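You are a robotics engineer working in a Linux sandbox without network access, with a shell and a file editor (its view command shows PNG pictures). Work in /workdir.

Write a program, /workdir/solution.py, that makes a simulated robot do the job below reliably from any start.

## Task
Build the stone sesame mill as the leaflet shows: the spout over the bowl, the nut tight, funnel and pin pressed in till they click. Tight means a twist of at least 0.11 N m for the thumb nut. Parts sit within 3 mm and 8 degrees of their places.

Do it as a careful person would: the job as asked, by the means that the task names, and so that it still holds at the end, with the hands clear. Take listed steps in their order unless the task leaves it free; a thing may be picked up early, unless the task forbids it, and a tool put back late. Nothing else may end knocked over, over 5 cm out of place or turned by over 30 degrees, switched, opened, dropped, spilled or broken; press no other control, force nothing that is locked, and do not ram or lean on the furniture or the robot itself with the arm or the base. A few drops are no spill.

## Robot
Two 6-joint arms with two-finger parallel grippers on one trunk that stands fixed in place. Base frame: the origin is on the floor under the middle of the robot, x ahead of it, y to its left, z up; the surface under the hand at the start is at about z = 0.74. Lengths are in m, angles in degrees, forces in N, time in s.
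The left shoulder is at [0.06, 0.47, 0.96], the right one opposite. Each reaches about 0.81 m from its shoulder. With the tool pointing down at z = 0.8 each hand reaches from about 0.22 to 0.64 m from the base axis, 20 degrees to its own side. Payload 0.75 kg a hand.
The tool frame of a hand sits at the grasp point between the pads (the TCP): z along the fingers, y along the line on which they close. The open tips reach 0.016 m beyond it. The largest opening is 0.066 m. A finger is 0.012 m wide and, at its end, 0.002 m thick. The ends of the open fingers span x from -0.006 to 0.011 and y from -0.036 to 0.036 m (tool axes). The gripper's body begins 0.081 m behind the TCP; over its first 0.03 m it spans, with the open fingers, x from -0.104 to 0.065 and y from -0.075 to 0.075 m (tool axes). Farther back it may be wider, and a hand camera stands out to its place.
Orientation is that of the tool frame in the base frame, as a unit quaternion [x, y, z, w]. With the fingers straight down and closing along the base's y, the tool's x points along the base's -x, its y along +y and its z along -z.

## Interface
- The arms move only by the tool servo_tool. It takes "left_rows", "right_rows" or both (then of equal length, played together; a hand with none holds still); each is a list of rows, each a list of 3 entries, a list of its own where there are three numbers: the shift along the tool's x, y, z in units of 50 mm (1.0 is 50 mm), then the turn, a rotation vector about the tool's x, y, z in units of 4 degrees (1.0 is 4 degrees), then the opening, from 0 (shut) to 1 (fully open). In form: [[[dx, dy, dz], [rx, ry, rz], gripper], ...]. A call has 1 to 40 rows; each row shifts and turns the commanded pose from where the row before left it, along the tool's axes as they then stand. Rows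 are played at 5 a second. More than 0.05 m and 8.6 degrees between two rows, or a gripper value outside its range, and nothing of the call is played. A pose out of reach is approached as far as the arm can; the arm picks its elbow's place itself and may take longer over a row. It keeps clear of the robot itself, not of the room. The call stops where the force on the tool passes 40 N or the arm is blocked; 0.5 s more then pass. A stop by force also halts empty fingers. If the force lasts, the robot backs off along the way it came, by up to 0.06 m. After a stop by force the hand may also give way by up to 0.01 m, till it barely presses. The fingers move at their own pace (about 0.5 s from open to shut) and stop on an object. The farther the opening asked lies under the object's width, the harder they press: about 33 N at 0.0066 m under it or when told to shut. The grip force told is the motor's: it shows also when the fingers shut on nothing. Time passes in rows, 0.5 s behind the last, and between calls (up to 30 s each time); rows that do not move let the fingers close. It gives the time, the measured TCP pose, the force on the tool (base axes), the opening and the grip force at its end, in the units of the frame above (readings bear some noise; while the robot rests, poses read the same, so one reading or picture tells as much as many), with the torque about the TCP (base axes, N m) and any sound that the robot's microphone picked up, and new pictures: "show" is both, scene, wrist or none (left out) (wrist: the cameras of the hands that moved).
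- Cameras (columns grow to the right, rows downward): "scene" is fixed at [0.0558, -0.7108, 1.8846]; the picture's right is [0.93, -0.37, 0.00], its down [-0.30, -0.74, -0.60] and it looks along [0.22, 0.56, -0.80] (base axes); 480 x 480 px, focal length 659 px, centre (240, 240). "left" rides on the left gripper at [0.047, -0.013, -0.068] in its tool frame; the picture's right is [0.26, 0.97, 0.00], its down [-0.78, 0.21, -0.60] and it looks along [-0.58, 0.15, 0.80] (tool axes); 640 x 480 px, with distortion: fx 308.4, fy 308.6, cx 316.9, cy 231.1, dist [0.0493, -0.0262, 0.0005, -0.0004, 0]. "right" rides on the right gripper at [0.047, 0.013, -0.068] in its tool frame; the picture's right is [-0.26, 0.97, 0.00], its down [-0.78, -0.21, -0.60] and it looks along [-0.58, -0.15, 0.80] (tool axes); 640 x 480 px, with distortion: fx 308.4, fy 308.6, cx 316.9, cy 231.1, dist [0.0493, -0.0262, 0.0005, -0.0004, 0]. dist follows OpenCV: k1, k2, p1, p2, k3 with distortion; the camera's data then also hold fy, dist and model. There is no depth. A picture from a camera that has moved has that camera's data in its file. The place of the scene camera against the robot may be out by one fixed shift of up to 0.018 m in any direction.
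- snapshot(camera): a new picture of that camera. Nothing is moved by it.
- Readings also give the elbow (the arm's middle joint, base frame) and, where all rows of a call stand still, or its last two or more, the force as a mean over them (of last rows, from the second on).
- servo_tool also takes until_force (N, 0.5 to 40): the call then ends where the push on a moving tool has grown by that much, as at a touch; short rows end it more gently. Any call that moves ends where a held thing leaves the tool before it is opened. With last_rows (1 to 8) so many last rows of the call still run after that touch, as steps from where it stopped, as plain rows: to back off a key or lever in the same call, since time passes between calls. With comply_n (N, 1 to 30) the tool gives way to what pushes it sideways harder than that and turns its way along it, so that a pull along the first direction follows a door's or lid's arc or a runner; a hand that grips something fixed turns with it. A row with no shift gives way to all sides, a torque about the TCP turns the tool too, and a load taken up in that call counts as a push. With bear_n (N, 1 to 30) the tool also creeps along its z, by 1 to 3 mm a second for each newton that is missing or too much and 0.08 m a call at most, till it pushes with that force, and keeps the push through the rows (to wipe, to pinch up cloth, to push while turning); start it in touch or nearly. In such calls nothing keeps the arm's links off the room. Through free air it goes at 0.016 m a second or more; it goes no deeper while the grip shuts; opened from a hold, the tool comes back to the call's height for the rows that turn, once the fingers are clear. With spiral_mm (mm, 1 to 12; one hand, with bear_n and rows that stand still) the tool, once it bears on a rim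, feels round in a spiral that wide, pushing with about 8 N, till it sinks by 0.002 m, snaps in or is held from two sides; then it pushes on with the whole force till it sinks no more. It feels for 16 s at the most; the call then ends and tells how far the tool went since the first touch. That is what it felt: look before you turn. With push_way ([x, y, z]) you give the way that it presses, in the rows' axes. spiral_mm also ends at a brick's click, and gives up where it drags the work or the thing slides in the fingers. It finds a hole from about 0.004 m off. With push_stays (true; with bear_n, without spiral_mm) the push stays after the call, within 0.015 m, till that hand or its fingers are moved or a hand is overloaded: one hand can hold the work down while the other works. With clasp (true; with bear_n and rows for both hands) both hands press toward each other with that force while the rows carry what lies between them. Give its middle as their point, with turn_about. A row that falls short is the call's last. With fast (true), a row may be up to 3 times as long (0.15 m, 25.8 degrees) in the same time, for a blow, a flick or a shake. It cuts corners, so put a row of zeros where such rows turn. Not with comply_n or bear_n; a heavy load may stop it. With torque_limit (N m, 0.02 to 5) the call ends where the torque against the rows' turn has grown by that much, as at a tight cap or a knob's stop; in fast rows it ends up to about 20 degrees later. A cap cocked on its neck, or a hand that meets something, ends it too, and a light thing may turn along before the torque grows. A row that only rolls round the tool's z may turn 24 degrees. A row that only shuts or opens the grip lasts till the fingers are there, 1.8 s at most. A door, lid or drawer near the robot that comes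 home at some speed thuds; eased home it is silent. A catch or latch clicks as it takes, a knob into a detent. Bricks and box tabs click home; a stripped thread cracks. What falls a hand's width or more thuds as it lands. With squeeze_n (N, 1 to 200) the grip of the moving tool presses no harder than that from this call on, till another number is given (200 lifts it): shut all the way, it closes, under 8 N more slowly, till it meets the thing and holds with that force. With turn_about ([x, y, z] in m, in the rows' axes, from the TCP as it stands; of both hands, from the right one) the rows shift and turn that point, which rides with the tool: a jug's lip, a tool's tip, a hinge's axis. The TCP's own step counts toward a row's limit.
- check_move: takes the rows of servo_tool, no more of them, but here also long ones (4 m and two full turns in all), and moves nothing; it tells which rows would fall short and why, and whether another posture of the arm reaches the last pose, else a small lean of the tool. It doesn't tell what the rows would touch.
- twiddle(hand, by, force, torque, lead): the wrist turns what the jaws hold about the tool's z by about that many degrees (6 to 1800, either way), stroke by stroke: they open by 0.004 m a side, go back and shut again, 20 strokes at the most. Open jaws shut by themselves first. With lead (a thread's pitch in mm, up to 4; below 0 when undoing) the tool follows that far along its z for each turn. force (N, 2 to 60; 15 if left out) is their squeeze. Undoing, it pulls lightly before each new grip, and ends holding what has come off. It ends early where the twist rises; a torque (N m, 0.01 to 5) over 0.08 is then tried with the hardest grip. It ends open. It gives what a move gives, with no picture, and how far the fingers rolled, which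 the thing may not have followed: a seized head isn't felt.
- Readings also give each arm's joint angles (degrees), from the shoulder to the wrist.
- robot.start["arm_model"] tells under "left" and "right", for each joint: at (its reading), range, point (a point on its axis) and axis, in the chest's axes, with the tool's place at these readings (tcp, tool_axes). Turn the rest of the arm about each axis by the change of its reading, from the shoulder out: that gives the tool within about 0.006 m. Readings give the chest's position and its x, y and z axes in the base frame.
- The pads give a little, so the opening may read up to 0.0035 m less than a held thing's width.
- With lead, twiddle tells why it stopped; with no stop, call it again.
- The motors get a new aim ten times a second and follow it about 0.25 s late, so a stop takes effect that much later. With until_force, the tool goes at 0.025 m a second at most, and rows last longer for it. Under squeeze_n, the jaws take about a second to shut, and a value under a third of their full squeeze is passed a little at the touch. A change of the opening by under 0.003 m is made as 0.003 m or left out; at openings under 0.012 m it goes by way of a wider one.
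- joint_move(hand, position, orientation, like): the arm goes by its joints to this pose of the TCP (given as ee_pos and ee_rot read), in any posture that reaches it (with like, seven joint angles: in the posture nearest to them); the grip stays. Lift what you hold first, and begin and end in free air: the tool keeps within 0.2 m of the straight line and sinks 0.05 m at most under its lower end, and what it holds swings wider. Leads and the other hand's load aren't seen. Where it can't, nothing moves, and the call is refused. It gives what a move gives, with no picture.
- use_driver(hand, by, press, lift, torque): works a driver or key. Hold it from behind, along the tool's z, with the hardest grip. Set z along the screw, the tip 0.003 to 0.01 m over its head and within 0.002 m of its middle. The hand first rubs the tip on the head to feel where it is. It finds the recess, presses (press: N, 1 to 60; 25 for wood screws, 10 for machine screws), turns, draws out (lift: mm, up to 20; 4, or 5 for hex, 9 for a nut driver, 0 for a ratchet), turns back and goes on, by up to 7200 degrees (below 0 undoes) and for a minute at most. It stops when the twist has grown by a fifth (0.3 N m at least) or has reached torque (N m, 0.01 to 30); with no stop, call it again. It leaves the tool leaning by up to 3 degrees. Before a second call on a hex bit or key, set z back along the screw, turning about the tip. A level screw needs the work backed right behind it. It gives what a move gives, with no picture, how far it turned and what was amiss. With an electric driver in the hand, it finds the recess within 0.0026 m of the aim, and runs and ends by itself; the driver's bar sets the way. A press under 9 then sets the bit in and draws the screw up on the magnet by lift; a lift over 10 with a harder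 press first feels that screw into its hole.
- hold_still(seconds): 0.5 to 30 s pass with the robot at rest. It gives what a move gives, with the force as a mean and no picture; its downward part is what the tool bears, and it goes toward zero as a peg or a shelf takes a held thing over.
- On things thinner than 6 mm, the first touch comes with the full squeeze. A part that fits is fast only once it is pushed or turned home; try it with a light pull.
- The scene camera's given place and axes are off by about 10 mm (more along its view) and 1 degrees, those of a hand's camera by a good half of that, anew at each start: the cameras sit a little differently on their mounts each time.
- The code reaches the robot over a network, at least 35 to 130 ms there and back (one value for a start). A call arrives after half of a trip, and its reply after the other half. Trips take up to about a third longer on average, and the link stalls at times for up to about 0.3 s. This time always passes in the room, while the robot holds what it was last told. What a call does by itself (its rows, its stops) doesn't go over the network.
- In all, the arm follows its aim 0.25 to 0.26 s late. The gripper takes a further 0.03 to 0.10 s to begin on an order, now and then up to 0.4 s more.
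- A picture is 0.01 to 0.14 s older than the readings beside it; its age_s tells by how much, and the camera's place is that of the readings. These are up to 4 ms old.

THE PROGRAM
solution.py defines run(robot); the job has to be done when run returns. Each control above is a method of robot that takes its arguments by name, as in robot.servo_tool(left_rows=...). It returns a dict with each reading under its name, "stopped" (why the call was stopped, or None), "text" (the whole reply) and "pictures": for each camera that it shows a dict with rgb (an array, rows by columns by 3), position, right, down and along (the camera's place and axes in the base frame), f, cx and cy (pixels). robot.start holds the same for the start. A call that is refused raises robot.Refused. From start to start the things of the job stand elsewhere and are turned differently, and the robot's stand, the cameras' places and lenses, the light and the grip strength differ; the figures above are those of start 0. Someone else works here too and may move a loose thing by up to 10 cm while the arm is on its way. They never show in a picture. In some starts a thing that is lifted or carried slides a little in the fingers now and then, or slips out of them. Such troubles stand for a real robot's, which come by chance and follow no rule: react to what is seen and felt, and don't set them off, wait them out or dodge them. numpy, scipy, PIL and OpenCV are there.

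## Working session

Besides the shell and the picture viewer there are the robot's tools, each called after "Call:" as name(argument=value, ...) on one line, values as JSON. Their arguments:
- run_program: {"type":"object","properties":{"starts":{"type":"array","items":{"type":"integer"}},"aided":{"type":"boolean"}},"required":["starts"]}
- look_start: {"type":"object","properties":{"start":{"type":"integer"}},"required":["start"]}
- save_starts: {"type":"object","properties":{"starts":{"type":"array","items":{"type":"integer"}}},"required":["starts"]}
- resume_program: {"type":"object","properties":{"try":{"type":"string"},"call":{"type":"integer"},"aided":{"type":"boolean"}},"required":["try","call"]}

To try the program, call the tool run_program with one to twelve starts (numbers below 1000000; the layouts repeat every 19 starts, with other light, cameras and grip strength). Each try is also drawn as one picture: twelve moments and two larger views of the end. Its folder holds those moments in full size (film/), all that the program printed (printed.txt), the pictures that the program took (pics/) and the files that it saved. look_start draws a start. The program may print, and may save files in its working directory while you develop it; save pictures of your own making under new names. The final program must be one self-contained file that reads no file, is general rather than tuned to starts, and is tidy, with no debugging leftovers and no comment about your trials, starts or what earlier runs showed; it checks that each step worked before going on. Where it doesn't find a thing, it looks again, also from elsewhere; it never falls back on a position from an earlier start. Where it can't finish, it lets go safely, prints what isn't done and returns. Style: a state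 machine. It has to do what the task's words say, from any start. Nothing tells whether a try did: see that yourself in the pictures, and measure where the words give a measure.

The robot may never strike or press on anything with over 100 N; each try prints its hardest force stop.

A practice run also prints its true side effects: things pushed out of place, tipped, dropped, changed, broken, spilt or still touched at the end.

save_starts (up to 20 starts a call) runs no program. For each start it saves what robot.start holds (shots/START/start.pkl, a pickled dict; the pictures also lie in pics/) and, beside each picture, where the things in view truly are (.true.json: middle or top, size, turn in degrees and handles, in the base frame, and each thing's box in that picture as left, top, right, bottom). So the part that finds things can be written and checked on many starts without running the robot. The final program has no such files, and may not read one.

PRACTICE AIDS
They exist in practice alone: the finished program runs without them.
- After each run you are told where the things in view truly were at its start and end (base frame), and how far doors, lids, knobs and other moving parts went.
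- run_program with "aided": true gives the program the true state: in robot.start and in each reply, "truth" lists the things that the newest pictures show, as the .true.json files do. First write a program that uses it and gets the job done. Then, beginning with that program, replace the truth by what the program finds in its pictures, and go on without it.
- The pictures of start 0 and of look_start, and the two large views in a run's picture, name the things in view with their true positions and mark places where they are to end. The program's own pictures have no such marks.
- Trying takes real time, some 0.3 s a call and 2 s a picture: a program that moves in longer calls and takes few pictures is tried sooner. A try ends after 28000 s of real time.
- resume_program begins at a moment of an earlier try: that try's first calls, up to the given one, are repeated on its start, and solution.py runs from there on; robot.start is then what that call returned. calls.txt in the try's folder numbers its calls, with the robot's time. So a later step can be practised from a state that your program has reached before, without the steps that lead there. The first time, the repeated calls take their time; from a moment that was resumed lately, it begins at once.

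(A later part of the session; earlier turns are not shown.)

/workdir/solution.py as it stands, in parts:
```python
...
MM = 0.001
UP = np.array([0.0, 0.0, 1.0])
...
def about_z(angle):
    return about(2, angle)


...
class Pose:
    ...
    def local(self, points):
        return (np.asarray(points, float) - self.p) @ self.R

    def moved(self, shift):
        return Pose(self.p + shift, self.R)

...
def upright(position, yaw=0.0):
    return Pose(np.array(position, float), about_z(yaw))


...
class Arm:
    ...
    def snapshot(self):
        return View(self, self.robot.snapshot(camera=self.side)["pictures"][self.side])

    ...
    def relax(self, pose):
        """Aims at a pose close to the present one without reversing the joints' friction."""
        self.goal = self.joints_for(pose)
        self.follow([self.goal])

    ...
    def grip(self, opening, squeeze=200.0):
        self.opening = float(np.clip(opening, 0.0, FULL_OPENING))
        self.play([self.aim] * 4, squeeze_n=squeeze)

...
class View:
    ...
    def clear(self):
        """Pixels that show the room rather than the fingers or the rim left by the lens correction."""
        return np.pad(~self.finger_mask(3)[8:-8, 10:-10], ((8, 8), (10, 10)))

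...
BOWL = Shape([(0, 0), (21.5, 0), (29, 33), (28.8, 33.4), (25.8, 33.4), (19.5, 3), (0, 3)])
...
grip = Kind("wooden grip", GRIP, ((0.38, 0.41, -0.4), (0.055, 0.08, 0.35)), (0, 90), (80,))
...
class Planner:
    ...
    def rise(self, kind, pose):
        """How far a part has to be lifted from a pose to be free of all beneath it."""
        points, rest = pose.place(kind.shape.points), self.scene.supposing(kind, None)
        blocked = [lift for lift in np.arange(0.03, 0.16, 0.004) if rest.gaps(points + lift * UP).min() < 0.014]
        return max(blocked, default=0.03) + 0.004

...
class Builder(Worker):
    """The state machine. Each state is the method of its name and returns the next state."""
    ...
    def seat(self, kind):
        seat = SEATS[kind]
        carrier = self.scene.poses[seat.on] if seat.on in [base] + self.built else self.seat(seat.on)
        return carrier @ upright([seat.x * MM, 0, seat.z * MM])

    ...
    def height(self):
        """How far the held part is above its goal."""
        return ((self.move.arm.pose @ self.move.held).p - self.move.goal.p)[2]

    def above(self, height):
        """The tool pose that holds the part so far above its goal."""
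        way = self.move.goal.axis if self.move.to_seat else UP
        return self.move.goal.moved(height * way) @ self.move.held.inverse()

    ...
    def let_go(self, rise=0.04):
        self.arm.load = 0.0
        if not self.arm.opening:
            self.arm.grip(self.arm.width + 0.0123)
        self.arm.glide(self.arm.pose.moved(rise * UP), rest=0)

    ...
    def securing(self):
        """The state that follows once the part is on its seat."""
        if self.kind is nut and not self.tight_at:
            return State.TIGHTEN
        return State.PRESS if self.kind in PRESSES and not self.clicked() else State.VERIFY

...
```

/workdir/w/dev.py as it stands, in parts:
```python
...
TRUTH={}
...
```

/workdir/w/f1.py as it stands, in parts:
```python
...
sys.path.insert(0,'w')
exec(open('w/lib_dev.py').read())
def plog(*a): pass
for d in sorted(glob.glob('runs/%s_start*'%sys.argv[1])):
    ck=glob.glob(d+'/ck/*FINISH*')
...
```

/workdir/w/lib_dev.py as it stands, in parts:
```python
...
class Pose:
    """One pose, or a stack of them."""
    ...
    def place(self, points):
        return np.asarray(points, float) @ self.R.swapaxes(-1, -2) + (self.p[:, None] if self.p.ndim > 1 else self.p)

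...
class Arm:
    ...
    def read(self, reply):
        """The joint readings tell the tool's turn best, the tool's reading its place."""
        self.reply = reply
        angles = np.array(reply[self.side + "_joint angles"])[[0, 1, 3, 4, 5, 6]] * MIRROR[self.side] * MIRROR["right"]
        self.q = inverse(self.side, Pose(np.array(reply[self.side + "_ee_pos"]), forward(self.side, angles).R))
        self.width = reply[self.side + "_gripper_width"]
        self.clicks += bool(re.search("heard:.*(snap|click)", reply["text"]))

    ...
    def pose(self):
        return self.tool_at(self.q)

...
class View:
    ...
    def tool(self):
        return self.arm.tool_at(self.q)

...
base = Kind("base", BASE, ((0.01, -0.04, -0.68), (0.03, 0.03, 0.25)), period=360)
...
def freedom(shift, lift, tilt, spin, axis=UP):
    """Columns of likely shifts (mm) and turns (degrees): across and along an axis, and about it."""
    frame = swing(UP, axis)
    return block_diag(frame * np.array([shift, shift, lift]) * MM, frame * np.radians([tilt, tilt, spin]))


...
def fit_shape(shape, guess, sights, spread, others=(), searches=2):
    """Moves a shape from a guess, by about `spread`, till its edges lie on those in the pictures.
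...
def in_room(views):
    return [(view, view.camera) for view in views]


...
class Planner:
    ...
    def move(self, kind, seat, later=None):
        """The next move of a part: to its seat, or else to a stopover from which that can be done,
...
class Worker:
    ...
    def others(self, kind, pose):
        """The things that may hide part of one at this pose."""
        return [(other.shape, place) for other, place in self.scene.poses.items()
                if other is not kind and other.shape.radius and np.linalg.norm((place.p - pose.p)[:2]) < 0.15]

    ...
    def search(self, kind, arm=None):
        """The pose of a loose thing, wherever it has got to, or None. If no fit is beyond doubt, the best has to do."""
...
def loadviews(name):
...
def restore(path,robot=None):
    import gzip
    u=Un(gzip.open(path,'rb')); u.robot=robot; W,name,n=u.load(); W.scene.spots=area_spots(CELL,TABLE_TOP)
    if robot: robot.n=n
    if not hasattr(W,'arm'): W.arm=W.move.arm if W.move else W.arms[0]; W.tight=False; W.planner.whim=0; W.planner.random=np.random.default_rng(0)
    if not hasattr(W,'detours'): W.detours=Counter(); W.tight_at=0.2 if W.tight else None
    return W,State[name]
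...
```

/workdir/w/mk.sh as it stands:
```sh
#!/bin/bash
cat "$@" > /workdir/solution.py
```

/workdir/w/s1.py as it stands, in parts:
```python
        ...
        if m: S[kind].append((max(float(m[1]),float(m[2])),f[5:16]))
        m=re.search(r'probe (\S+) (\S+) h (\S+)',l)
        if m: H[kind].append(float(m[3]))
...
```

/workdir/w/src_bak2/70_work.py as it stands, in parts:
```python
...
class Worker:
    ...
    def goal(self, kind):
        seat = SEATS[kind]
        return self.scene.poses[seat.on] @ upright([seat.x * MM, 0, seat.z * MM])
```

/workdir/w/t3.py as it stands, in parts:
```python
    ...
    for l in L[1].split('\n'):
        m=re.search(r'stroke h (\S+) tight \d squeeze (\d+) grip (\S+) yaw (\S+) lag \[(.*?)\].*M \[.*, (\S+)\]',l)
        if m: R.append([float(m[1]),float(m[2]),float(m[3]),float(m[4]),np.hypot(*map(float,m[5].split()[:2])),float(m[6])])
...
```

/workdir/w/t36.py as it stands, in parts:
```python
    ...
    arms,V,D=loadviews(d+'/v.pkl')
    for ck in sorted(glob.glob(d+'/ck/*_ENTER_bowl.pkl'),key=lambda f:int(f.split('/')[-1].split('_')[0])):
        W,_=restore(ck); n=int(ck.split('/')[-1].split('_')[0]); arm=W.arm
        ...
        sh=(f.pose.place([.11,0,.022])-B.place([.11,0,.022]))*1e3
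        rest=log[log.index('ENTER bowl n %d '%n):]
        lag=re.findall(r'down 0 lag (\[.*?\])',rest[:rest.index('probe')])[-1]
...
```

```bash
cd /workdir && for r in 036_start103 036_start93 036_start97 036_start99 035_start82; do echo == $r; awk '/^(CHOOSE|LOCATE|PLAN|AIM|PICK|CARRY|ENTER|RELEASE|VERIFY|RECOVER|STEER|LOWER)/{cur=$2} cur=="bowl"' runs/$r/log.txt | grep -E "^(VERIFY|TROUBLE)|probe|TRUTH|move |in hand" | cut -c1-190 | head -40; done; grep -n "" runs/043_start120/calls.txt | sed -n 60,70p | cut -c1-200; ls runs/043_start120/pics | wc -l; cat w/pm.py
```

```text
== 036_start103
   move 6.0 right True lean 0 [ 3.  0. 36.]
   in hand sup 0.63/0.63 [ 0.7 -0.  37.2] moved [-0.4 -0.2 -0.1] [-0.3 -0.2 -0. ] wide [-0.4 -0.2 -0. ] [-0.3 -0.2 -0. ] w 55.8 n 155 155
   in hand sup 0.53/0.53 [ 0.7 -0.  37.2] moved [-0.4 -0.3 -0.1] [-0.2 -0.3 -0. ] wide [-0.6 -0.4  0.1] [-0.  -0.4 -0. ] w 55.8 n 156 155
      probe 0 0 h -1.5 lag [-2.3  0.5  1.5] dq [ 0.28 -0.41  0.51 -0.16 -0.17 -0.11] F [-6.9, -9.1, 7.9] M [0.12, -0.02, -0.05] w 55.0 n 80
VERIFY bowl n 83 t 309
   TRUTH base [0.462, -0.03, 0.826] 167.0 0 | sesame bowl [108.  -1.  41.] yaw -21 tilt 5
TROUBLE the bowl isn't in its place
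   move 6.1 right True lean 10 [-1.7  1.5 36.5]
   in hand sup 0.50/0.49 [ 8.3 -0.2 35.7] moved [-0.5 -1.5 -0.5] [ 1.6 -1.3 -0.1] wide [-0.6 -1.4 -0.5] [ 1.6 -1.4  0.1] w 55.0 n 180 181
   in hand sup 0.53/0.51 [ 8.3 -0.2 35.7] moved [-0.2 -1.8 -0.6] [ 1.9 -0.8 -0.2] wide [-0.2 -1.8 -0.6] [ 2.1 -0.7 -0.1] w 55.0 n 181 180
      probe 0 0 h 0.0 lag [-0.1  1.1  3.1] dq [ 0.01 -0.28 -0.05  0.22  0.07  0.08] F [0.4, 1.4, 8.1] M [-0.34, 0.06, 0.05] w 54.6 n 168
VERIFY bowl n 171 t 456
   TRUTH base [0.462, -0.03, 0.826] 167.0 0 | sesame bowl [109.   1.  41.] yaw 103 tilt 4
TROUBLE the bowl isn't in its place
   move 6.4 right True lean 0 [ 3.  -0.5 36. ]
   in hand sup 0.61/0.60 [-0.  -0.3 35.9] moved [-0.1 -0.4 -1.9] [ 0.1 -0.3  0. ] wide [ 0.  -0.4 -2.1] [ 0.3 -0.2  0. ] w 53.4 n 146 145
   in hand sup 0.53/0.56 [-0.  -0.3 35.9] moved [-0.4  0.2 -1.8] [-0.9 -0.5 -0. ] wide [ 1.   0.1 -2.8] [-0.6  1.4  0.1] w 52.6 n 141 143
      probe 0 0 h 1.7 lag [0.9 1.5 4.7] dq [ 0.03 -0.19 -0.57 -0.05  0.52  0.13] F [-2.5, -3.6, 10.6] M [-0.29, 0.18, -0.02] w 52.6 n 259
VERIFY bowl n 263 t 614
   TRUTH base [0.462, -0.03, 0.826] 167.0 0 | sesame bowl [107.  -3.  41.] yaw -154 tilt 6
TROUBLE the bowl isn't in its place
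   move 6.5 right True lean 0 [-2.8  1.  36. ]
   in hand sup 0.63/0.67 [ 3.6  0.1 36. ] moved [-0.8 -0.4 -3.2] [-0. -0. -0.] wide [-0.4 -0.3 -3.6] [-0.   0.6  0. ] w 54.2 n 153 154
   in hand sup 0.50/0.49 [ 3.6  0.1 36. ] moved [-0.7 -0.5 -3. ] [0.2 0.3 0. ] wide [-0.3 -0.4 -3.3] [ 0.1  0.8 -0. ] w 54.2 n 153 153
      probe 0 0 h -1.0 lag [-1.2  0.3  2. ] dq [ 0.12 -0.08 -0.24 -0.    0.57  0.09] F [-13.1, -16.5, 8.1] M [0.11, -0.25, 0.0] w 53.8 n 345
VERIFY bowl n 348 t 752
   TRUTH base [0.462, -0.03, 0.826] 167.0 0 | sesame bowl [107.   0.  41.] yaw 18 tilt 6
TROUBLE the bowl isn't in its place
   move 6.7 right True lean 0 [ 3.  -0.5 36. ]
   in hand sup 0.59/0.59 [-0.4  0.1 36.1] moved [-0.7  0.5 -0.7] [-1.1  0.9  0.1] wide [-0.6  0.4 -0.7] [-1.   1.   0.1] w 54.2 n 147 150
   in hand sup 0.50/0.51 [-0.4  0.1 36.1] moved [-1.4  1.3 -1.2] [-2.4  1.6  0.5] wide [-1.9 -0.3 -2.5] [-0.1  0.5  0. ] w 53.0 n 154 145
      probe 0 0 h 1.0 lag [-0.2  0.3  4. ] dq [ 0.06 -0.8   0.77 -0.06 -0.46 -0.14] F [3.7, 3.8, 11.4] M [-0.25, 0.26, 0.01] w 53.0 n 433
VERIFY bowl n 436 t 893
   TRUTH base [0.462, -0.03, 0.826] 167.0 0 | sesame bowl [110.  -1.  41.] yaw 138 tilt 4
TROUBLE the bowl isn't in its place
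   move 6.9 right True lean 0 [ 2.3 -1.9 36. ]
   in hand sup 0.50/0.54 [-1.7  0.2 37.3] moved [ 0.4  0.1 -2. ] [-0.8 -0.7 -0.1] wide [ 1.5 -0.1 -2.7] [-0.4  0.6  0.1] w 55.0 n 149 147
   in hand sup 0.32/0.50 [-1.7  0.2 37.3] moved [-1.7 -0.8 -1.9] [ 0.3 -1.9  0.1] wide [ 1.4  0.2 -8. ] [-0.8  0.3  0. ] w 53.0 n 144 141
      probe 0 0 h -0.9 lag [-0.3 -1.   2.1] dq [ 0.09 -0.29  0.16 -0.35  0.3   0.03] F [-4.6, -5.9, 8.6] M [-0.18, 0.08, 0.02] w 53.0 n 518
VERIFY bowl n 521 t 1023
== 036_start93
   move 5.9 right True lean 28 [-0.5  0.6 36.9]
   in hand sup 0.49/0.49 [19.5 -0.1 32.3] moved [-0.8  0.1 -0.4] [-0.1 -0.2  0.1] wide [-0.9  0.1 -0.3] [-0.1 -0.2  0. ] w 54.6 n 177 177
   in hand sup 0.55/0.53 [19.5 -0.1 32.3] moved [-0.7 -0.1 -0.4] [ 0.1 -0.  -0.1] wide [-0.8 -0.  -0.3] [ 0.1 -0.1 -0. ] w 54.6 n 176 177
      probe 0 0 h -0.5 lag [-0.9 -0.7  2.5] dq [-0.01 -0.59  0.71  0.14 -0.37 -0.41] F [-4.9, -8.7, 8.0] M [-0.29, 0.13, -0.14] w 54.2 n 90
VERIFY bowl n 93 t 301
   TRUTH base [0.449, 0.056, 0.826] 169.0 0 | sesame bowl [110.   2.  41.] yaw 142 tilt 4
TROUBLE the bowl isn't in its place
   move 6.2 left True lean 0 [-2.3  1.9 36. ]
   move 6.2 left True lean 0 [-3.  0. 36.]
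   in hand sup 0.50/0.50 [ 4.  -0.  35.8] moved [ 0.2  0.5 -0.4] [-0.9  0.9  0.1] wide [ 0.3  0.5 -0.4] [-0.9  1.2  0.2] w 54.0 n 180 180
   in hand sup 0.55/0.52 [ 4.  -0.  35.8] moved [-0.1 -0.2 -0.4] [ 0.3  0.6 -0. ] wide [-0.1 -0.2 -0.4] [ 0.2  0.5 -0. ] w 54.0 n 180 180
      probe 0 0 h -0.8 lag [-1.7  0.9  2.2] dq [-0.14 -0.38  0.25  0.17  0.37 -0.2 ] F [-7.1, 10.3, 9.2] M [0.14, 0.03, -0.02] w 53.8 n 179
VERIFY bowl n 182 t 444
   TRUTH base [0.449, 0.056, 0.826] 169.0 0 | sesame bowl [110.   0.  39.] yaw 72 tilt 0
== 036_start97
   move 5.5 right True lean 40 [-0.1  0.3 37. ]
   move 5.5 right True lean 40 [ 0.3  0.1 37. ]
   in hand sup 0.49/0.52 [25.1 -0.1 28.4] moved [0.2 0.3 0.4] [-0.  -0.3  0. ] wide [0.3 0.4 0.2] [-0.  -0.2  0. ] w 54.6 n 174 174
   in hand sup 0.49/0.46 [25.1 -0.1 28.4] moved [-0.1  0.3  1.1] [-0.1 -0.4  0. ] wide [-0.1  0.1  1.2] [-0.  -0.4  0. ] w 54.6 n 173 173
      probe 0 0 h 0.8 lag [ 0.6 -1.   3.8] dq [-0.05 -0.48  0.26 -0.17  0.13  0.15] F [-3.6, -2.9, 9.0] M [-0.2, 0.17, -0.24] w 54.4 n 85
VERIFY bowl n 88 t 298
   TRUTH base [0.523, 0.019, 0.826] -94.0 0 | sesame bowl [111.  -2.  41.] yaw -43 tilt 4
TROUBLE the bowl isn't in its place
   move 6.0 right True lean 28 [ 0.7  0.3 36.9]
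   in hand sup 0.49/0.47 [17.6 -0.1 32.8] moved [-1.8 -0.1 -1.2] [-0.  -0.2  0. ] wide [-1.7 -0.  -1.4] [ 0.  -0.2 -0. ] w 54.4 n 172 173
   in hand sup 0.42/0.51 [17.6 -0.1 32.8] moved [-1.9 -0.1 -1. ] [ 0.  -0.5 -0. ] wide [-1.7 -0.  -1.3] [ 0.1 -0.1 -0. ] w 54.4 n 176 172
      probe 0 0 h -0.5 lag [ 0.  -0.9  2.5] dq [-0.12 -0.38  0.21  0.33  0.16 -0.49] F [-4.7, -5.2, 8.0] M [-0.23, 0.17, -0.07] w 54.4 n 169
VERIFY bowl n 172 t 427
   TRUTH base [0.523, 0.019, 0.826] -94.0 0 | sesame bowl [111.  -1.  39.] yaw -18 tilt 0
== 036_start99
   move 5.8 right True lean 35 [-0.1 -0.1 37. ]
   in hand sup 0.47/0.46 [24.3  0.  29.9] moved [-1.1  0.4  0.8] [-0.  -0.5  0. ] wide [-1.4  0.4  1.1] [-0.  -0.7  0. ] w 55.0 n 156 156
   in hand sup 0.45/0.46 [24.3  0.  29.9] moved [-1.2  0.3  1. ] [-0.1 -0.5  0.1] wide [-1.2  0.4  1.1] [-0.2 -0.6  0.1] w 55.0 n 156 156
      probe 0 0 h -0.4 lag [0.  1.4 2.6] dq [ 0.13 -0.2  -0.04 -0.21 -0.1   0.55] F [2.2, 1.1, 7.6] M [-0.2, 0.3, 0.11] w 54.5 n 81
VERIFY bowl n 84 t 281
   TRUTH base [0.514, 0.083, 0.826] -98.0 0 | sesame bowl [111.  -2.  41.] yaw -69 tilt 4
TROUBLE the bowl isn't in its place
   move 5.9 left True lean 35 [ 0.2 -0.  37. ]
   move 6.0 left True lean 40 [-0.3  0.1 37. ]
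TROUBLE the base isn't where it was
   move 6.2 right True lean 35 [ 0.1  0.1 37. ]
   move 6.1 left True lean 35 [ 0.2 -0.1 37. ]
   in hand sup 0.40/0.40 [21.   0.1 31. ] moved [-2.  -0.1  0.8] [-0.2 -2.1  0.1] wide [-2.  -0.2  0.9] [-0.2 -2.1 -0. ] w 54.1 n 200 201
   in hand sup 0.44/0.41 [21.   0.1 31. ] moved [-1.5  0.   0.2] [-0.2 -1.8  0.1] wide [-2.1 -0.1  1. ] [-0.2 -2.2  0.1] w 54.1 n 201 201
TROUBLE the base isn't where it was
   in hand sup 0.35/0.41 [21.   0.1 31. ] moved [-1.9  0.   0.7] [-0.1 -2.2  0. ] wide [-2.  -0.   0.8] [ 0.  -2.2  0.3] w 54.1 n 200 200
   move 6.4 left True lean 35 [ 0.  -0.2 37. ]
   in hand sup 0.38/0.42 [23.1  0.4 30.8] moved [0.2 0.6 0.4] [-0.5 -0.1  0.3] wide [0.1 0.7 0.5] [-0.6 -0.2  0.4] w 55.2 n 214 213
   in hand sup 0.39/0.37 [23.1  0.4 30.8] moved [-0.   0.4  0.8] [-0.4 -0.1  0.3] wide [-0.   0.4  0.9] [-0.5 -0.2  0.3] w 55.2 n 214 215
TROUBLE the base isn't where it was
   in hand sup 0.39/0.55 [23.1  0.4 30.8] moved [0.1 0.6 0.8] [-0.5 -0.2  0.3] wide [  0.1  -0.2 -14.2] [ 2.1 13.   1.2] w 55.0 n 215 208
   in hand sup 0.09/0.51 [23.2  0.1 16.6] moved [ 0.1 -0.3  1.3] [-0.1 -2.4  0.1] wide [ 0.8  0.7 14.3] [ -2.9 -12.8  -1.7] w 55.0 n 203 218
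   in hand sup 0.41/0.43 [24.   0.8 30.9] moved [-0.  0. -0.] [-0.   0.1  0. ] wide [ 0.   0.  -0.1] [-0.1  0.1  0. ] w 55.0 n 218 217
   move 6.9 left True lean 35 [-0.7  2.  40.3]
   in hand sup 0.41/0.46 [21.2  0.2 34. ] moved [0.6 0.9 0.6] [-0.7 -0.2  0.4] wide [0.3 0.9 1. ] [-0.7 -0.3  0.5] w 55.2 n 213 211
   in hand sup 0.42/0.43 [21.2  0.2 34. ] moved [0.5 0.9 1. ] [-0.7 -0.1  0.5] wide [0.4 1.  1.1] [-0.7 -0.1  0.5] w 55.2 n 212 212
TROUBLE the base isn't where it was
   in hand sup 0.42/0.47 [21.2  0.2 34. ] moved [0.4 0.9 1. ] [-0.8 -0.3  0.5] wide [0.4 0.9 0.9] [-0.8 -0.3  0.5] w 55.2 n 212 213
   move 7.1 right True lean 35 [ 0.1  0.1 37. ]
   move 7.2 left True lean 28 [-0.3  0.7 36.9]
   in hand sup 0.45/0.46 [18.4  0.2 33.2] moved [-1.9  0.5 -2.3] [ 0.2 -0.4 -0.1] wide [-1.7  0.4 -2.5] [ 0.3 -0.3 -0.1] w 53.4 n 205 207
   in hand sup 0.41/0.43 [18.4  0.2 33.2] moved [-1.9  0.3 -2. ] [ 0.2 -0.3 -0.1] wide [-1.9  0.4 -2.1] [ 0.1 -0.3 -0. ] w 53.4 n 206 205
TROUBLE the base isn't where it was
   in hand sup 0.43/0.47 [18.4  0.2 33.2] moved [-1.9  0.3 -2.2] [ 0.2 -0.5 -0.1] wide [-1.8  0.4 -2.3] [ 0.2 -0.4 -0.1] w 53.4 n 205 206
   TRUTH base [0.514, 0.083, 0.826] -98.0 0 | sesame bowl [ 141. -162.   17.] yaw -146 tilt 0 | catch pan [-200. -163.   16.] yaw 90 tilt 0 | furrowed millstone [-396.   56.   24.] yaw 121 t
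== 035_start82
   move 5.7 right True lean 40 [ 0.3  0.1 37. ]
   in hand sup 0.36/0.42 [23.9 -0.1 29.4] moved [-0.4  0.1 -0.9] [-0.4  0.4  0.4] wide [-0.4  0.1 -1. ] [-0.4  0.4  0.3] w 54.8 n 187 188
   in hand sup 0.34/0.37 [23.9 -0.1 29.4] moved [-0.3 -0.  -0. ] [-0.3  0.9  0.3] wide [-0.7 -0.1  1.2] [-0.5 -0.7  0.2] w 54.8 n 188 187
      probe 0 0 h 0.2 lag [1.3 0.7 3.2] dq [-0.01 -0.   -0.68 -0.7   0.61  0.78] F [-5.7, -5.0, 8.6] M [-0.17, 0.21, 0.17] w 54.8 n 81
VERIFY bowl n 84 t 251
   TRUTH base [0.505, -0.018, 0.826] -14.0 0 | sesame bowl [109.  -1.  40.] yaw -154 tilt 4
TROUBLE the bowl isn't in its place
   move 5.6 right True lean 45 [-0.7 -0.1 36.9]
   in hand sup 0.36/0.39 [26.6 -0.1 27.2] moved [-1.5 -0.3 -0.1] [-0.2 -0.8  0.2] wide [-1.5 -0.5  0.1] [ 0.1 -0.7 -0.1] w 54.8 n 188 188
   in hand sup 0.35/0.40 [26.6 -0.1 27.2] moved [-1.5 -0.5  0.1] [-0.1 -0.7  0.1] wide [-1.9 -0.9  1.2] [ 0.5 -2.1 -0.3] w 54.8 n 188 189
      probe 0 0 h 1.4 lag [1.5 1.5 4.4] dq [ 0.01 -0.12 -0.46 -0.06  0.16  0.3 ] F [-6.2, -4.1, 7.6] M [-0.15, 0.23, 0.24] w 54.5 n 165
VERIFY bowl n 169 t 389
   TRUTH base [0.505, -0.018, 0.826] -14.0 0 | sesame bowl [111.  -2.  39.] yaw -139 tilt 0
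60:60 148.6 s snapshot
61:61 150.8 s servo_tool
62:62 150.9 s snapshot
63:63 154.6 s servo_tool
64:64 154.7 s snapshot
65:65 155.9 s servo_tool
66:66 156.0 s snapshot
67:67 157.9 s servo_tool
68:68 159.5 s servo_tool
69:69 159.6 s snapshot
70:70 161.5 s servo_tool
684
from PIL import Image
import glob,sys
r,lo,hi=sys.argv[1],int(sys.argv[2]),int(sys.argv[3])
fs=[f for f in sorted(glob.glob(f'runs/{r}/pics/*.png')) if lo<=int(f.split('/')[-1].split('_')[0])<=hi]
print([f.split('/')[-1][:-4] for f in fs]); C=3 if len(fs)<=6 else 4; w,h=(640,480) if C==3 else (480,360)
W=Image.new('RGB',(w*C,h*((len(fs)+C-1)//C)))
for k,f in enumerate(fs): W.paste(Image.open(f).resize((w,h)),(k%C*w,k//C*h))
W.save('w/t0.png')
```

```bash
cd /workdir && cat > w/f2.py <<'EOF'
import sys,glob,re,os
exec(open('w/lib_dev.py').read())
def plog(*a): pass
from multiprocessing import Pool
def one(d):
    out=[]
    if not os.path.exists(d+'/v.pkl'): return out
    cks=sorted(glob.glob(d+'/ck/*_ENTER_bowl.pkl'),key=lambda s:int(s.split('/')[-1].split('_')[0]))
    if not cks: return out
    arms,V,D=loadviews(d+'/v.pkl')
    L=open(d+'/log.txt').read().split('\n')
    for ck in cks:
        n=int(ck.split('/')[-1].split('_')[0])
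        try: W,_=restore(ck)
        except Exception as e: continue
        arm=W.move.arm
        c=[v for v in V if v.arm.side==arm.side and np.abs(v.q-arm.q).max()<0.05]
        if not c: continue
        view=c[0]
        i=next(k for k,l in enumerate(L) if l.startswith('ENTER bowl n %d '%n))
        j=next((k for k in range(i,len(L)) if 'TRUTH' in L[k] or L[k].startswith('TROUBLE')),None)
        if j is None: continue
        pr=[l for l in L[i:j] if 'probe' in l]
        m=re.search(r'bowl \[(.*?)\] yaw \S+ tilt (\d+)',L[j])
        if not m or not pr: continue
        lag=np.array([float(x) for x in re.search(r'lag \[(.*?)\]',pr[-1])[1].split()])
        pa=re.search(r'probe (\S+) (\S+)',pr[-1])
        B=W.scene.poses[base]
        W.scene.poses[bowl]=view.tool@W.move.held
        fit=fit_shape(base.shape,B,in_room([view]),freedom(2,0.3,0.1,0.3),W.others(base,B),2)
        s=(fit.pose.place([.11,0,.022])-B.place([.11,0,.022]))*1e3
        # verify fit
        ks=[e for e in D['keep'] if e[0]=='bowl' and len(e[2])==2 and min(e[2])>V.index(view)]
        lean=Pose(*ks[0][1]).axis if ks else np.zeros(3)
        loc=lambda v:(B.R.T@v)[:2].round(1)
        out.append('%s n%d %s pr %d(%s %s) lag %s shift %s sup %.2f/%d pred %s |%.1f| -> %s tilt %s raised %s'%(d[5:],n,arm.side[0],len(pr),pa[1],pa[2],loc(lag),loc(s),fit.support,fit.count,loc(lag-s),np.hypot(*(lag-s)[:2]),m[1],m[2],loc(-lean*57) if int(m[2])>2 else ''))
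    return out
ds=[d for r in sys.argv[1:] for d in sorted(glob.glob('runs/%s_start*'%r))]
with Pool(4) as p:
    for o in p.imap(one,ds):
        for l in o: print(l)
EOF
nproc; python w/f2.py 035 036 042
```

```text
2
035_start88 n79 r pr 1(0 0) lag [-0.2 -0.8] shift [-0.6 -0.2] sup 0.53/70 pred [ 0.4 -0.6] |0.7| -> 110.  -0.  39. tilt 0 raised 
```

```bash
cd /workdir && sed -i 's/c=\[v for v in V if v.arm.side==arm.side and np.abs(v.q-arm.q).max()<0.05\]/c=sorted([v for v in V if v.arm.side==arm.side and np.abs(v.q-arm.q).max()<0.6],key=lambda v:np.abs(v.q-arm.q).max())/; s/Pool(4)/Pool(2)/' w/f2.py && python w/f2.py 035 036 042; sed -n 1,60p src/30_view.py
```

```text
035_start72 n76 r pr 1(0 0) lag [-0.6 -1.1] shift [-1.  -0.2] sup 0.30/32 pred [ 0.4 -0.8] |0.9| -> 109.  -1.  39. tilt 0 raised 
035_start76 n80 r pr 1(0 0) lag [-0.5  0.5] shift [1.1 0. ] sup 0.60/46 pred [-1.6  0.5] |1.7| -> 111.   0.  39. tilt 0 raised 
035_start82 n75 r pr 1(0 0) lag [1.1 1. ] shift [0.3 0.6] sup 0.69/19 pred [0.8 0.4] |0.9| -> 109.  -1.  40. tilt 4 raised [-1.9 -3. ]
035_start82 n162 r pr 1(0 0) lag [1.1 1.8] shift [-0.1  3.6] sup 0.62/20 pred [ 1.2 -1.7] |2.1| -> 111.  -2.  39. tilt 0 raised 
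035_start83 n78 r pr 1(0 0) lag [1.1 0.6] shift [-0.   1.2] sup 0.42/37 pred [ 1.1 -0.6] |1.2| -> 111.  -0.  39. tilt 0 raised 
035_start84 n76 r pr 1(0 0) lag [ 0.4 -0.2] shift [-0.1 -0.5] sup 0.48/73 pred [0.4 0.3] |0.5| -> 110.  -0.  39. tilt 0 raised 
035_start85 n75 r pr 1(0 0) lag [ 0.2 -0.7] shift [0.  0.9] sup 0.35/20 pred [ 0.2 -1.6] |1.6| -> 110.  -1.  39. tilt 0 raised 
035_start86 n86 l pr 1(0 0) lag [-1.1 -0.3] shift [0.8 0.3] sup 0.58/63 pred [-1.9 -0.6] |2.0| -> 109.  -1.  39. tilt 0 raised 
035_start87 n76 r pr 1(0 0) lag [-0.6 -0.6] shift [-0.1 -0.1] sup 0.52/34 pred [-0.5 -0.4] |0.7| -> 110.  -1.  39. tilt 0 raised 
035_start88 n79 r pr 1(0 0) lag [-0.2 -0.8] shift [-0.6 -0.2] sup 0.53/70 pred [ 0.4 -0.6] |0.7| -> 110.  -0.  39. tilt 0 raised 
035_start89 n75 r pr 1(0 0) lag [ 1.3 -0.6] shift [-0.1  0.1] sup 0.35/35 pred [ 1.4 -0.6] |1.5| -> 111.  -1.  39. tilt 0 raised 
035_start90 n77 r pr 1(0 0) lag [0.2 1.5] shift [ 0.  -0.2] sup 0.47/61 pred [0.2 1.7] |1.7| -> 111.   1.  39. tilt 0 raised 
035_start91 n90 r pr 1(0 0) lag [ 1.2 -0.5] shift [-0.4  0.1] sup 0.54/28 pred [ 1.6 -0.6] |1.7| -> 110.  -0.  39. tilt 0 raised 
036_start100 n75 r pr 1(0 0) lag [0.4 0.7] shift [0.8 0. ] sup 0.56/40 pred [-0.4  0.7] |0.8| -> 110.   0.  39. tilt 0 raised 
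036_start101 n78 r pr 1(0 0) lag [-0.1  0.6] shift [-0.  1.] sup 0.56/31 pred [-0.1 -0.4] |0.4| -> 108.  -2.  41. tilt 5 raised [-4.3 -2.5]
036_start101 n162 r pr 1(0 0) lag [0.2 0.9] shift [0.  1.3] sup 0.62/29 pred [ 0.2 -0.4] |0.5| -> 110.   0.  39. tilt 0 raised 
036_start102 n87 r pr 1(0 0) lag [1.4 0.2] shift [-0.   0.1] sup 0.47/44 pred [1.4 0.1] |1.4| -> 112.  -0.  39. tilt 0 raised 
036_start103 n165 r pr 1(0 0) lag [ 0.3 -1. ] shift [0.3 0.3] sup 0.44/35 pred [ 0.  -1.3] |1.3| -> 109.   1.  41. tilt 4 raised [-4.3 -0.4]
036_start103 n342 r pr 1(0 0) lag [ 1.2 -0. ] shift [-0.2  0.4] sup 0.54/21 pred [ 1.4 -0.4] |1.5| -> 107.   0.  41. tilt 6 raised [-5.8 -0.5]
036_start92 n101 r pr 1(0 0) lag [0.6 1.5] shift [-0.   1.4] sup 0.42/26 pred [0.6 0.1] |0.6| -> 110.   0.  39. tilt 0 raised 
036_start93 n87 r pr 1(0 0) lag [0.8 0.9] shift [-0.4 -0.1] sup 0.56/46 pred [1.2 0.9] |1.5| -> 110.   2.  41. tilt 4 raised [-2.2  3.2]
036_start93 n176 l pr 1(0 0) lag [ 1.8 -0.6] shift [ 1.6 -1.7] sup 0.60/31 pred [0.2 1.1] |1.2| -> 110.   0.  39. tilt 0 raised 
036_start94 n75 r pr 1(0 0) lag [0.9 0.2] shift [-0.3 -0.1] sup 0.32/30 pred [1.2 0.3] |1.3| -> 110.  -1.  39. tilt 0 raised 
036_start95 n75 r pr 1(0 0) lag [ 0.5 -0.7] shift [0.7 0.4] sup 0.55/46 pred [-0.2 -1.1] |1.1| -> 111.   0.  39. tilt 0 raised 
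036_start96 n75 r pr 1(0 0) lag [-0.3  0.3] shift [-0.5  0.4] sup 0.54/28 pred [ 0.2 -0.2] |0.2| -> 110.  -1.  39. tilt 0 raised 
036_start97 n79 r pr 1(0 0) lag [1.  0.7] shift [-0.6  0.6] sup 0.53/35 pred [1.6 0.1] |1.6| -> 111.  -2.  41. tilt 4 raised [-0.3 -3.8]
036_start97 n166 r pr 1(0 0) lag [0.9 0.1] shift [-0.2 -0. ] sup 0.45/35 pred [1.1 0.1] |1.1| -> 111.  -1.  39. tilt 0 raised 
036_start98 n83 r pr 1(0 0) lag [ 0.2 -0.1] shift [-0.1 -0.3] sup 0.57/76 pred [0.3 0.2] |0.4| -> 110.   1.  39. tilt 0 raised 
036_start99 n78 r pr 1(0 0) lag [-1.4 -0.2] shift [-0.5 -0. ] sup 0.47/75 pred [-0.9 -0.2] |0.9| -> 111.  -2.  41. tilt 4 raised [-0.5 -3.5]
042_start104 n75 r pr 1(0 0) lag [2.1 0.4] shift [0.6 2. ] sup 0.27/23 pred [ 1.5 -1.6] |2.2| -> 112.  -0.  39. tilt 0 raised 
042_start105 n74 l pr 1(0 0) lag [ 0.5 -0.9] shift [2.6 0.3] sup 0.77/21 pred [-2.1 -1.2] |2.5| -> 110.  -1.  39. tilt 0 raised 
042_start106 n76 r pr 1(0 0) lag [-0.1 -0.1] shift [ 1.3 -1.3] sup 0.57/30 pred [-1.4  1.3] |1.9| -> 110.   0.  39. tilt 0 raised 
042_start107 n79 r pr 1(0 0) lag [ 0.6 -0.8] shift [ 0.2 -0.3] sup 0.51/49 pred [ 0.3 -0.5] |0.6| -> 110.  -0.  39. tilt 0 raised 
042_start108 n75 r pr 1(0 0) lag [-0.6  0.3] shift [-0.3 -0.2] sup 0.50/67 pred [-0.2  0.5] |0.6| -> 110.  -0.  39. tilt 0 raised 
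042_start109 n75 r pr 1(0 0) lag [-0.   0.4] shift [0.4 0. ] sup 0.51/62 pred [-0.4  0.4] |0.6| -> 109.   1.  39. tilt 0 raised 
042_start110 n126 r pr 1(0 0) lag [-0.4  0.4] shift [-1.3 -0. ] sup 0.62/27 pred [1.  0.4] |1.0| -> 110.   0.  39. tilt 0 raised 
042_start111 n113 r pr 1(0 0) lag [ 1.4 -0.5] shift [-0.1  0.5] sup 0.48/31 pred [ 1.5 -1. ] |1.8| -> 112.  -1.  39. tilt 0 raised 
042_start112 n75 r pr 2(0 0) lag [-0.9 -0.2] shift [ 0.7 -0. ] sup 0.55/36 pred [-1.6 -0.1] |1.6| -> 109.   1.  39. tilt 0 raised 
042_start113 n75 r pr 1(0 0) lag [-0.6 -0.1] shift [ 0.7 -1.7] sup 0.33/32 pred [-1.3  1.6] |2.1| -> 109.  -0.  39. tilt 0 raised 
042_start114 n75 r pr 1(0 0) lag [1.3 0.4] shift [0.9 0.1] sup 0.53/46 pred [0.3 0.3] |0.5| -> 110.   2.  39. tilt 0 raised 
042_start115 n131 r pr 1(0 0) lag [ 0.4 -0.4] shift [-1.  -0.2] sup 0.38/35 pred [ 1.4 -0.2] |1.4| -> 110.  -1.  39. tilt 0 raised 
# ---------------------------------------------------------------- pictures

# Cross-sections of one finger in mm: tool z, least and greatest x, inner and outer y from the pad's face.
FINGER = np.array([[16.5, -2.5, 9, 0, 2.5], [0, -7, 13.5, 0.5, 10], [-20, -13, 19.5, 2, 22],
                   [-40, -19, 26, 3, 42], [-50, -22, 31, 4, 52], [-62, -26, 30, 5, 52]])


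def finger_corners(width, depths):
    """Corners of both fingers' cross-sections at the given tool z (mm): finger, depth, corner, xyz."""
    x0, x1, y0, y1 = (np.interp(-depths, -FINGER[:, 0], column) for column in FINGER[:, 1:].T)
    corners = [(x0, y0), (x1, y0), (x0, y1), (x1 - 0.1 * (y1 - y0), y1)]
    one = np.stack([np.c_[x, y, depths] for x, y in corners], 1) * MM + [0, width / 2, 0]
    return np.stack([one, one * [1, -1, 1]])


class View:
    """A hand camera's picture with the lens distortion removed, and where it was taken."""

    def __init__(self, arm, picture):
        self.arm, self.width = arm, arm.width
        self.K = np.array([[picture["f"], 0, picture["cx"] - 0.5], [0, picture["fy"], picture["cy"] - 0.5], [0, 0, 1]])
        maps = cv2.initUndistortRectifyMap(self.K, np.array(picture["dist"]), None, self.K,
                                           picture["rgb"].shape[1::-1], cv2.CV_32FC1)
        self.rgb = cv2.remap(np.ascontiguousarray(picture["rgb"]), *maps, cv2.INTER_CUBIC,
                             borderMode=cv2.BORDER_REPLICATE)
        given = Pose(picture["position"] - arm.picture_shift, camera_axes(picture))
        self.q = inverse(arm.side, given @ arm.mount.inverse())

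    @property
    def tool(self):
        return self.arm.tool_at(self.q)

    @property
    def camera(self):
        return self.tool @ self.arm.camera_mount()

    def pixels(self, in_camera):
        depth = np.maximum(in_camera[..., 2:], 0.005)
        return in_camera[..., :2] / depth * self.K.diagonal()[:2] + self.K[:2, 2]

    def project(self, points):
        return self.pixels(self.camera.local(points))

    def finger_mask(self, margin):
        mask = np.zeros(self.rgb.shape[:2], np.uint8)
        depths = np.linspace(FINGER[0, 0], FINGER[-1, 0], 17)
        for finger in self.pixels(self.arm.camera_mount().local(finger_corners(self.width, depths))):
            for near, far in zip(finger, finger[1:]):
                cv2.fillConvexPoly(mask, cv2.convexHull(np.round(np.vstack([near, far])).astype(np.int32)), 1)
        return cv2.dilate(mask, np.ones((2 * margin + 1,) * 2, np.uint8)) > 0

    @cached_property
    def clear(self):
        """Pixels that show the room rather than the fingers or the rim left by the lens correction."""
        return np.pad(~self.finger_mask(3)[8:-8, 10:-10], ((8, 8), (10, 10)))

    @cached_property
    def features(self):
        """Rays at unit depth and descriptors of the surface marks in the picture."""
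        grey = cv2.cvtColor(self.rgb, cv2.COLOR_RGB2GRAY).astype(np.float32)
```

```bash
cd /workdir && cat > w/e10.py <<'EOF'
run=devrun
_choose=Builder.choose
COUNT=[0]
def choose(W):
    if W.built:
        W.built.clear()
    if COUNT[0]>=5: return None
    W.troubles.clear()
    return _choose(W)
Builder.choose=choose
def tb(W,tag):
    W.robot.snapshot(camera='scene'); b=TRUTH['mill base']; t=TRUTH['sesame bowl']
    B=upright(np.array(b['centre'])-about_z(b['yaw'])[:,0]*.035-[0,0,.086],b['yaw'])
    arm=W.arm
    plog('   BOWL',tag,(B.local(t['centre'])*1e3).round(0),'tilt',t['tilt'],'tool',(W.scene.poses[base].local(arm.pose.p)*1e3).round(1),'y',(B.R.T@arm.pose.R[:,1]).round(2),'w %.1f'%(arm.width*1e3),'F',arm.reply[arm.side+'_force'])
def release(self):
    kind, move, arm = self.kind, self.move, self.move.arm
    if kind is not bowl or not move.to_seat: return _release(self)
    COUNT[0]+=1
    place = Pose(self.seat(kind).p, move.goal.R)
    self.scene.poses[kind] = place.moved(max(self.height(), 0) * UP)
    arm.load = 0.0
    tb(self,'down ')
    arm.relax(self.above(self.height() - 1 * MM))
    tb(self,'eased')
    move.held = None
    arm.grip(arm.width + 0.0123)
    tb(self,'open ')
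    self.let_go(self.planner.rise(kind, move.goal))
    tb(self,'risen')
    return self.securing()
_release=Builder.release
Builder.release=release
EOF
: > w/resume.txt; bash w/mk.sh src/*.py w/dev.py w/e10.py; python -c "import ast;ast.parse(open('solution.py').read())"
```

```text
(no output)
```

Call:
run_program(starts=[120,103,93,99], aided=true)

```text
start 120: the program ran to its end; ended at 670 s after 421 calls; force stops 0; side effects: none; picture: runs/044_start120/film.png
truly, at the start (base frame, m): mill base middle [0.505, -0.018, 0.826], turned -14.0 degrees; sesame bowl middle [0.504, -0.425, 0.757], turned -180.0 degrees; catch pan middle [0.43, 0.386, 0.756], turned 173.0 degrees; furrowed millstone middle [0.629, 0.439, 0.763], turned -84.0 degrees; runner stone middle [0.61, 0.264, 0.769], turned 88.0 degrees; brass collar middle [0.387, -0.439, 0.746], turned 104.0 degrees; wooden grip middle [0.472, -0.349, 0.771], turned 24.0 degrees; thumb nut middle [0.348, -0.305, 0.748], turned 76.0 degrees; copper funnel middle [0.612, -0.193, 0.76], turned 105.0 degrees; handle pin middle [0.465, -0.262, 0.756], turned 50.0 degrees; millstone board middle [0.513, 0.285, 0.744], turned -91.0 degrees; mill fittings board middle [0.505, -0.265, 0.751], turned -90.0 degrees
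truly, at the end (base frame, m): mill base middle [0.505, -0.018, 0.826], turned -14.0 degrees; sesame bowl middle [0.578, -0.034, 0.779], turned -148.0 degrees; catch pan middle [0.43, 0.386, 0.756], turned 173.0 degrees; furrowed millstone middle [0.629, 0.439, 0.763], turned -84.0 degrees; runner stone middle [0.61, 0.264, 0.769], turned 88.0 degrees; brass collar middle [0.387, -0.439, 0.746], turned 104.0 degrees; wooden grip middle [0.472, -0.349, 0.771], turned 24.0 degrees; thumb nut middle [0.348, -0.305, 0.748], turned 76.0 degrees; copper funnel middle [0.612, -0.193, 0.76], turned 105.0 degrees; handle pin middle [0.465, -0.262, 0.756], turned 50.0 degrees; mill fittings board middle [0.505, -0.265, 0.751], turned -90.0 degrees; sesame mill leaflet middle [0.817, 0.02, 0.873], turned -78.0 degrees; millstone board middle [0.513, 0.285, 0.744], turned -91.0 degrees
Trouble in step VERIFY (bowl): the bowl isn't in its place
Trouble in step VERIFY (bowl): the bowl isn't in its place
Trouble in step VERIFY (bowl): the bowl isn't in its place

start 103: the program ran to its end; ended at 449 s after 275 calls; force stops 0; side effects: none; picture: runs/044_start103/film.png
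truly, at the start (base frame, m): mill base middle [0.462, -0.03, 0.826], turned 167.0 degrees; sesame bowl middle [0.346, -0.261, 0.765], turned -137.0 degrees; catch pan middle [0.376, 0.28, 0.756], turned -82.0 degrees; furrowed millstone middle [0.531, 0.411, 0.766], turned -68.0 degrees; runner stone middle [0.513, 0.226, 0.769], turned -82.0 degrees; brass collar middle [0.53, -0.258, 0.754], turned 71.0 degrees; thumb nut middle [0.38, -0.353, 0.756], turned -74.0 degrees; copper funnel middle [0.344, -0.424, 0.76], turned -30.0 degrees; handle pin middle [0.46, -0.366, 0.756], turned 11.0 degrees; mill fittings board middle [0.456, -0.319, 0.751], turned -83.0 degrees; millstone board middle [0.429, 0.276, 0.744], turned -82.0 degrees; sesame mill leaflet middle [0.752, 0.017, 0.873], turned -88.0 degrees
truly, at the end (base frame, m): mill base middle [0.462, -0.03, 0.826], turned 167.0 degrees; sesame bowl middle [0.389, -0.014, 0.779], turned 20.0 degrees; catch pan middle [0.376, 0.28, 0.756], turned -82.0 degrees; furrowed millstone middle [0.531, 0.411, 0.766], turned -68.0 degrees; runner stone middle [0.513, 0.226, 0.769], turned -82.0 degrees; brass collar middle [0.53, -0.258, 0.754], turned 71.0 degrees; wooden grip middle [0.506, -0.385, 0.771], turned 80.0 degrees; thumb nut middle [0.38, -0.353, 0.756], turned -74.0 degrees; handle pin middle [0.46, -0.366, 0.756], turned 11.0 degrees; millstone board middle [0.429, 0.276, 0.744], turned -82.0 degrees; mill fittings board middle [0.456, -0.319, 0.751], turned -83.0 degrees; sesame mill leaflet middle [0.752, 0.017, 0.873], turned -88.0 degrees

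start 93: the program ran to its end; ended at 472 s after 258 calls; force stops 0; side effects: none; picture: runs/044_start93/film.png
truly, at the start (base frame, m): mill base middle [0.449, 0.056, 0.826], turned 169.0 degrees; sesame bowl middle [0.571, -0.169, 0.765], turned -138.0 degrees; catch pan middle [0.352, 0.382, 0.756], turned -93.0 degrees; furrowed millstone middle [0.59, 0.437, 0.765], turned 102.0 degrees; runner stone middle [0.547, 0.305, 0.769], turned 87.0 degrees; brass collar middle [0.56, -0.346, 0.752], turned 69.0 degrees; wooden grip middle [0.466, -0.308, 0.771], turned 126.0 degrees; thumb nut middle [0.325, -0.38, 0.748], turned 171.0 degrees; copper funnel middle [0.5, -0.401, 0.752], turned -158.0 degrees; handle pin middle [0.457, -0.21, 0.756], turned -78.0 degrees; mill fittings board middle [0.455, -0.215, 0.751], turned -90.0 degrees; millstone board middle [0.447, 0.384, 0.744], turned -89.0 degrees
truly, at the end (base frame, m): mill base middle [0.449, 0.056, 0.826], turned 169.0 degrees; sesame bowl middle [0.376, 0.069, 0.779], turned -179.0 degrees; catch pan middle [0.352, 0.382, 0.756], turned -93.0 degrees; furrowed millstone middle [0.59, 0.437, 0.765], turned 102.0 degrees; runner stone middle [0.547, 0.305, 0.769], turned 87.0 degrees; brass collar middle [0.56, -0.346, 0.751], turned 69.0 degrees; wooden grip middle [0.466, -0.308, 0.771], turned 126.0 degrees; thumb nut middle [0.325, -0.38, 0.748], turned 171.0 degrees; copper funnel middle [0.5, -0.401, 0.752], turned -158.0 degrees; handle pin middle [0.461, -0.209, 0.756], turned -1.0 degrees; millstone board middle [0.447, 0.384, 0.744], turned -89.0 degrees; mill fittings board middle [0.455, -0.215, 0.751], turned -90.0 degrees; sesame mill leaflet middle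 [0.746, 0.112, 0.873], turned -83.0 degrees

start 99: the program ran to its end; ended at 407 s after 251 calls; force stops 0; side effects: none; picture: runs/044_start99/film.png
truly, at the start (base frame, m): mill base middle [0.454, 0.062, 0.826], turned -99.0 degrees; sesame bowl middle [0.372, -0.397, 0.757], turned -169.0 degrees; catch pan middle [0.385, 0.338, 0.756], turned -8.0 degrees; furrowed millstone middle [0.629, 0.502, 0.764], turned 23.0 degrees; runner stone middle [0.549, 0.312, 0.769], turned -92.0 degrees; brass collar middle [0.324, 0.107, 0.746], turned 102.0 degrees; wooden grip middle [0.432, -0.309, 0.771], turned -22.0 degrees; thumb nut middle [0.336, -0.139, 0.756], turned -48.0 degrees; copper funnel middle [0.361, -0.225, 0.76], turned -111.0 degrees; handle pin middle [0.411, -0.151, 0.756], turned -120.0 degrees; mill fittings board middle [0.449, -0.208, 0.751], turned -92.0 degrees; millstone board middle [0.476, 0.377, 0.744], turned -92.0 degrees; sesame mill leaflet middle [0.764, 0.068, 0.873], turned -87.0 degrees
truly, at the end (base frame, m): mill base middle [0.454, 0.062, 0.826], turned -99.0 degrees; sesame bowl middle [0.442, -0.013, 0.779], turned -112.0 degrees; catch pan middle [0.385, 0.338, 0.756], turned -8.0 degrees; furrowed millstone middle [0.629, 0.502, 0.764], turned 23.0 degrees; runner stone middle [0.549, 0.312, 0.769], turned -92.0 degrees; brass collar middle [0.324, 0.107, 0.746], turned 102.0 degrees; wooden grip middle [0.432, -0.309, 0.771], turned -22.0 degrees; thumb nut middle [0.336, -0.139, 0.756], turned -48.0 degrees; copper funnel middle [0.361, -0.225, 0.76], turned -111.0 degrees; handle pin middle [0.411, -0.151, 0.756], turned -120.0 degrees; mill fittings board middle [0.449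, -0.208, 0.751], turned -92.0 degrees; sesame mill leaflet middle [0.764, 0.068, 0.873], turned -87.0 degrees; millstone board middle [0.476, 0.377, 0.744], turned -92.0 degrees
```

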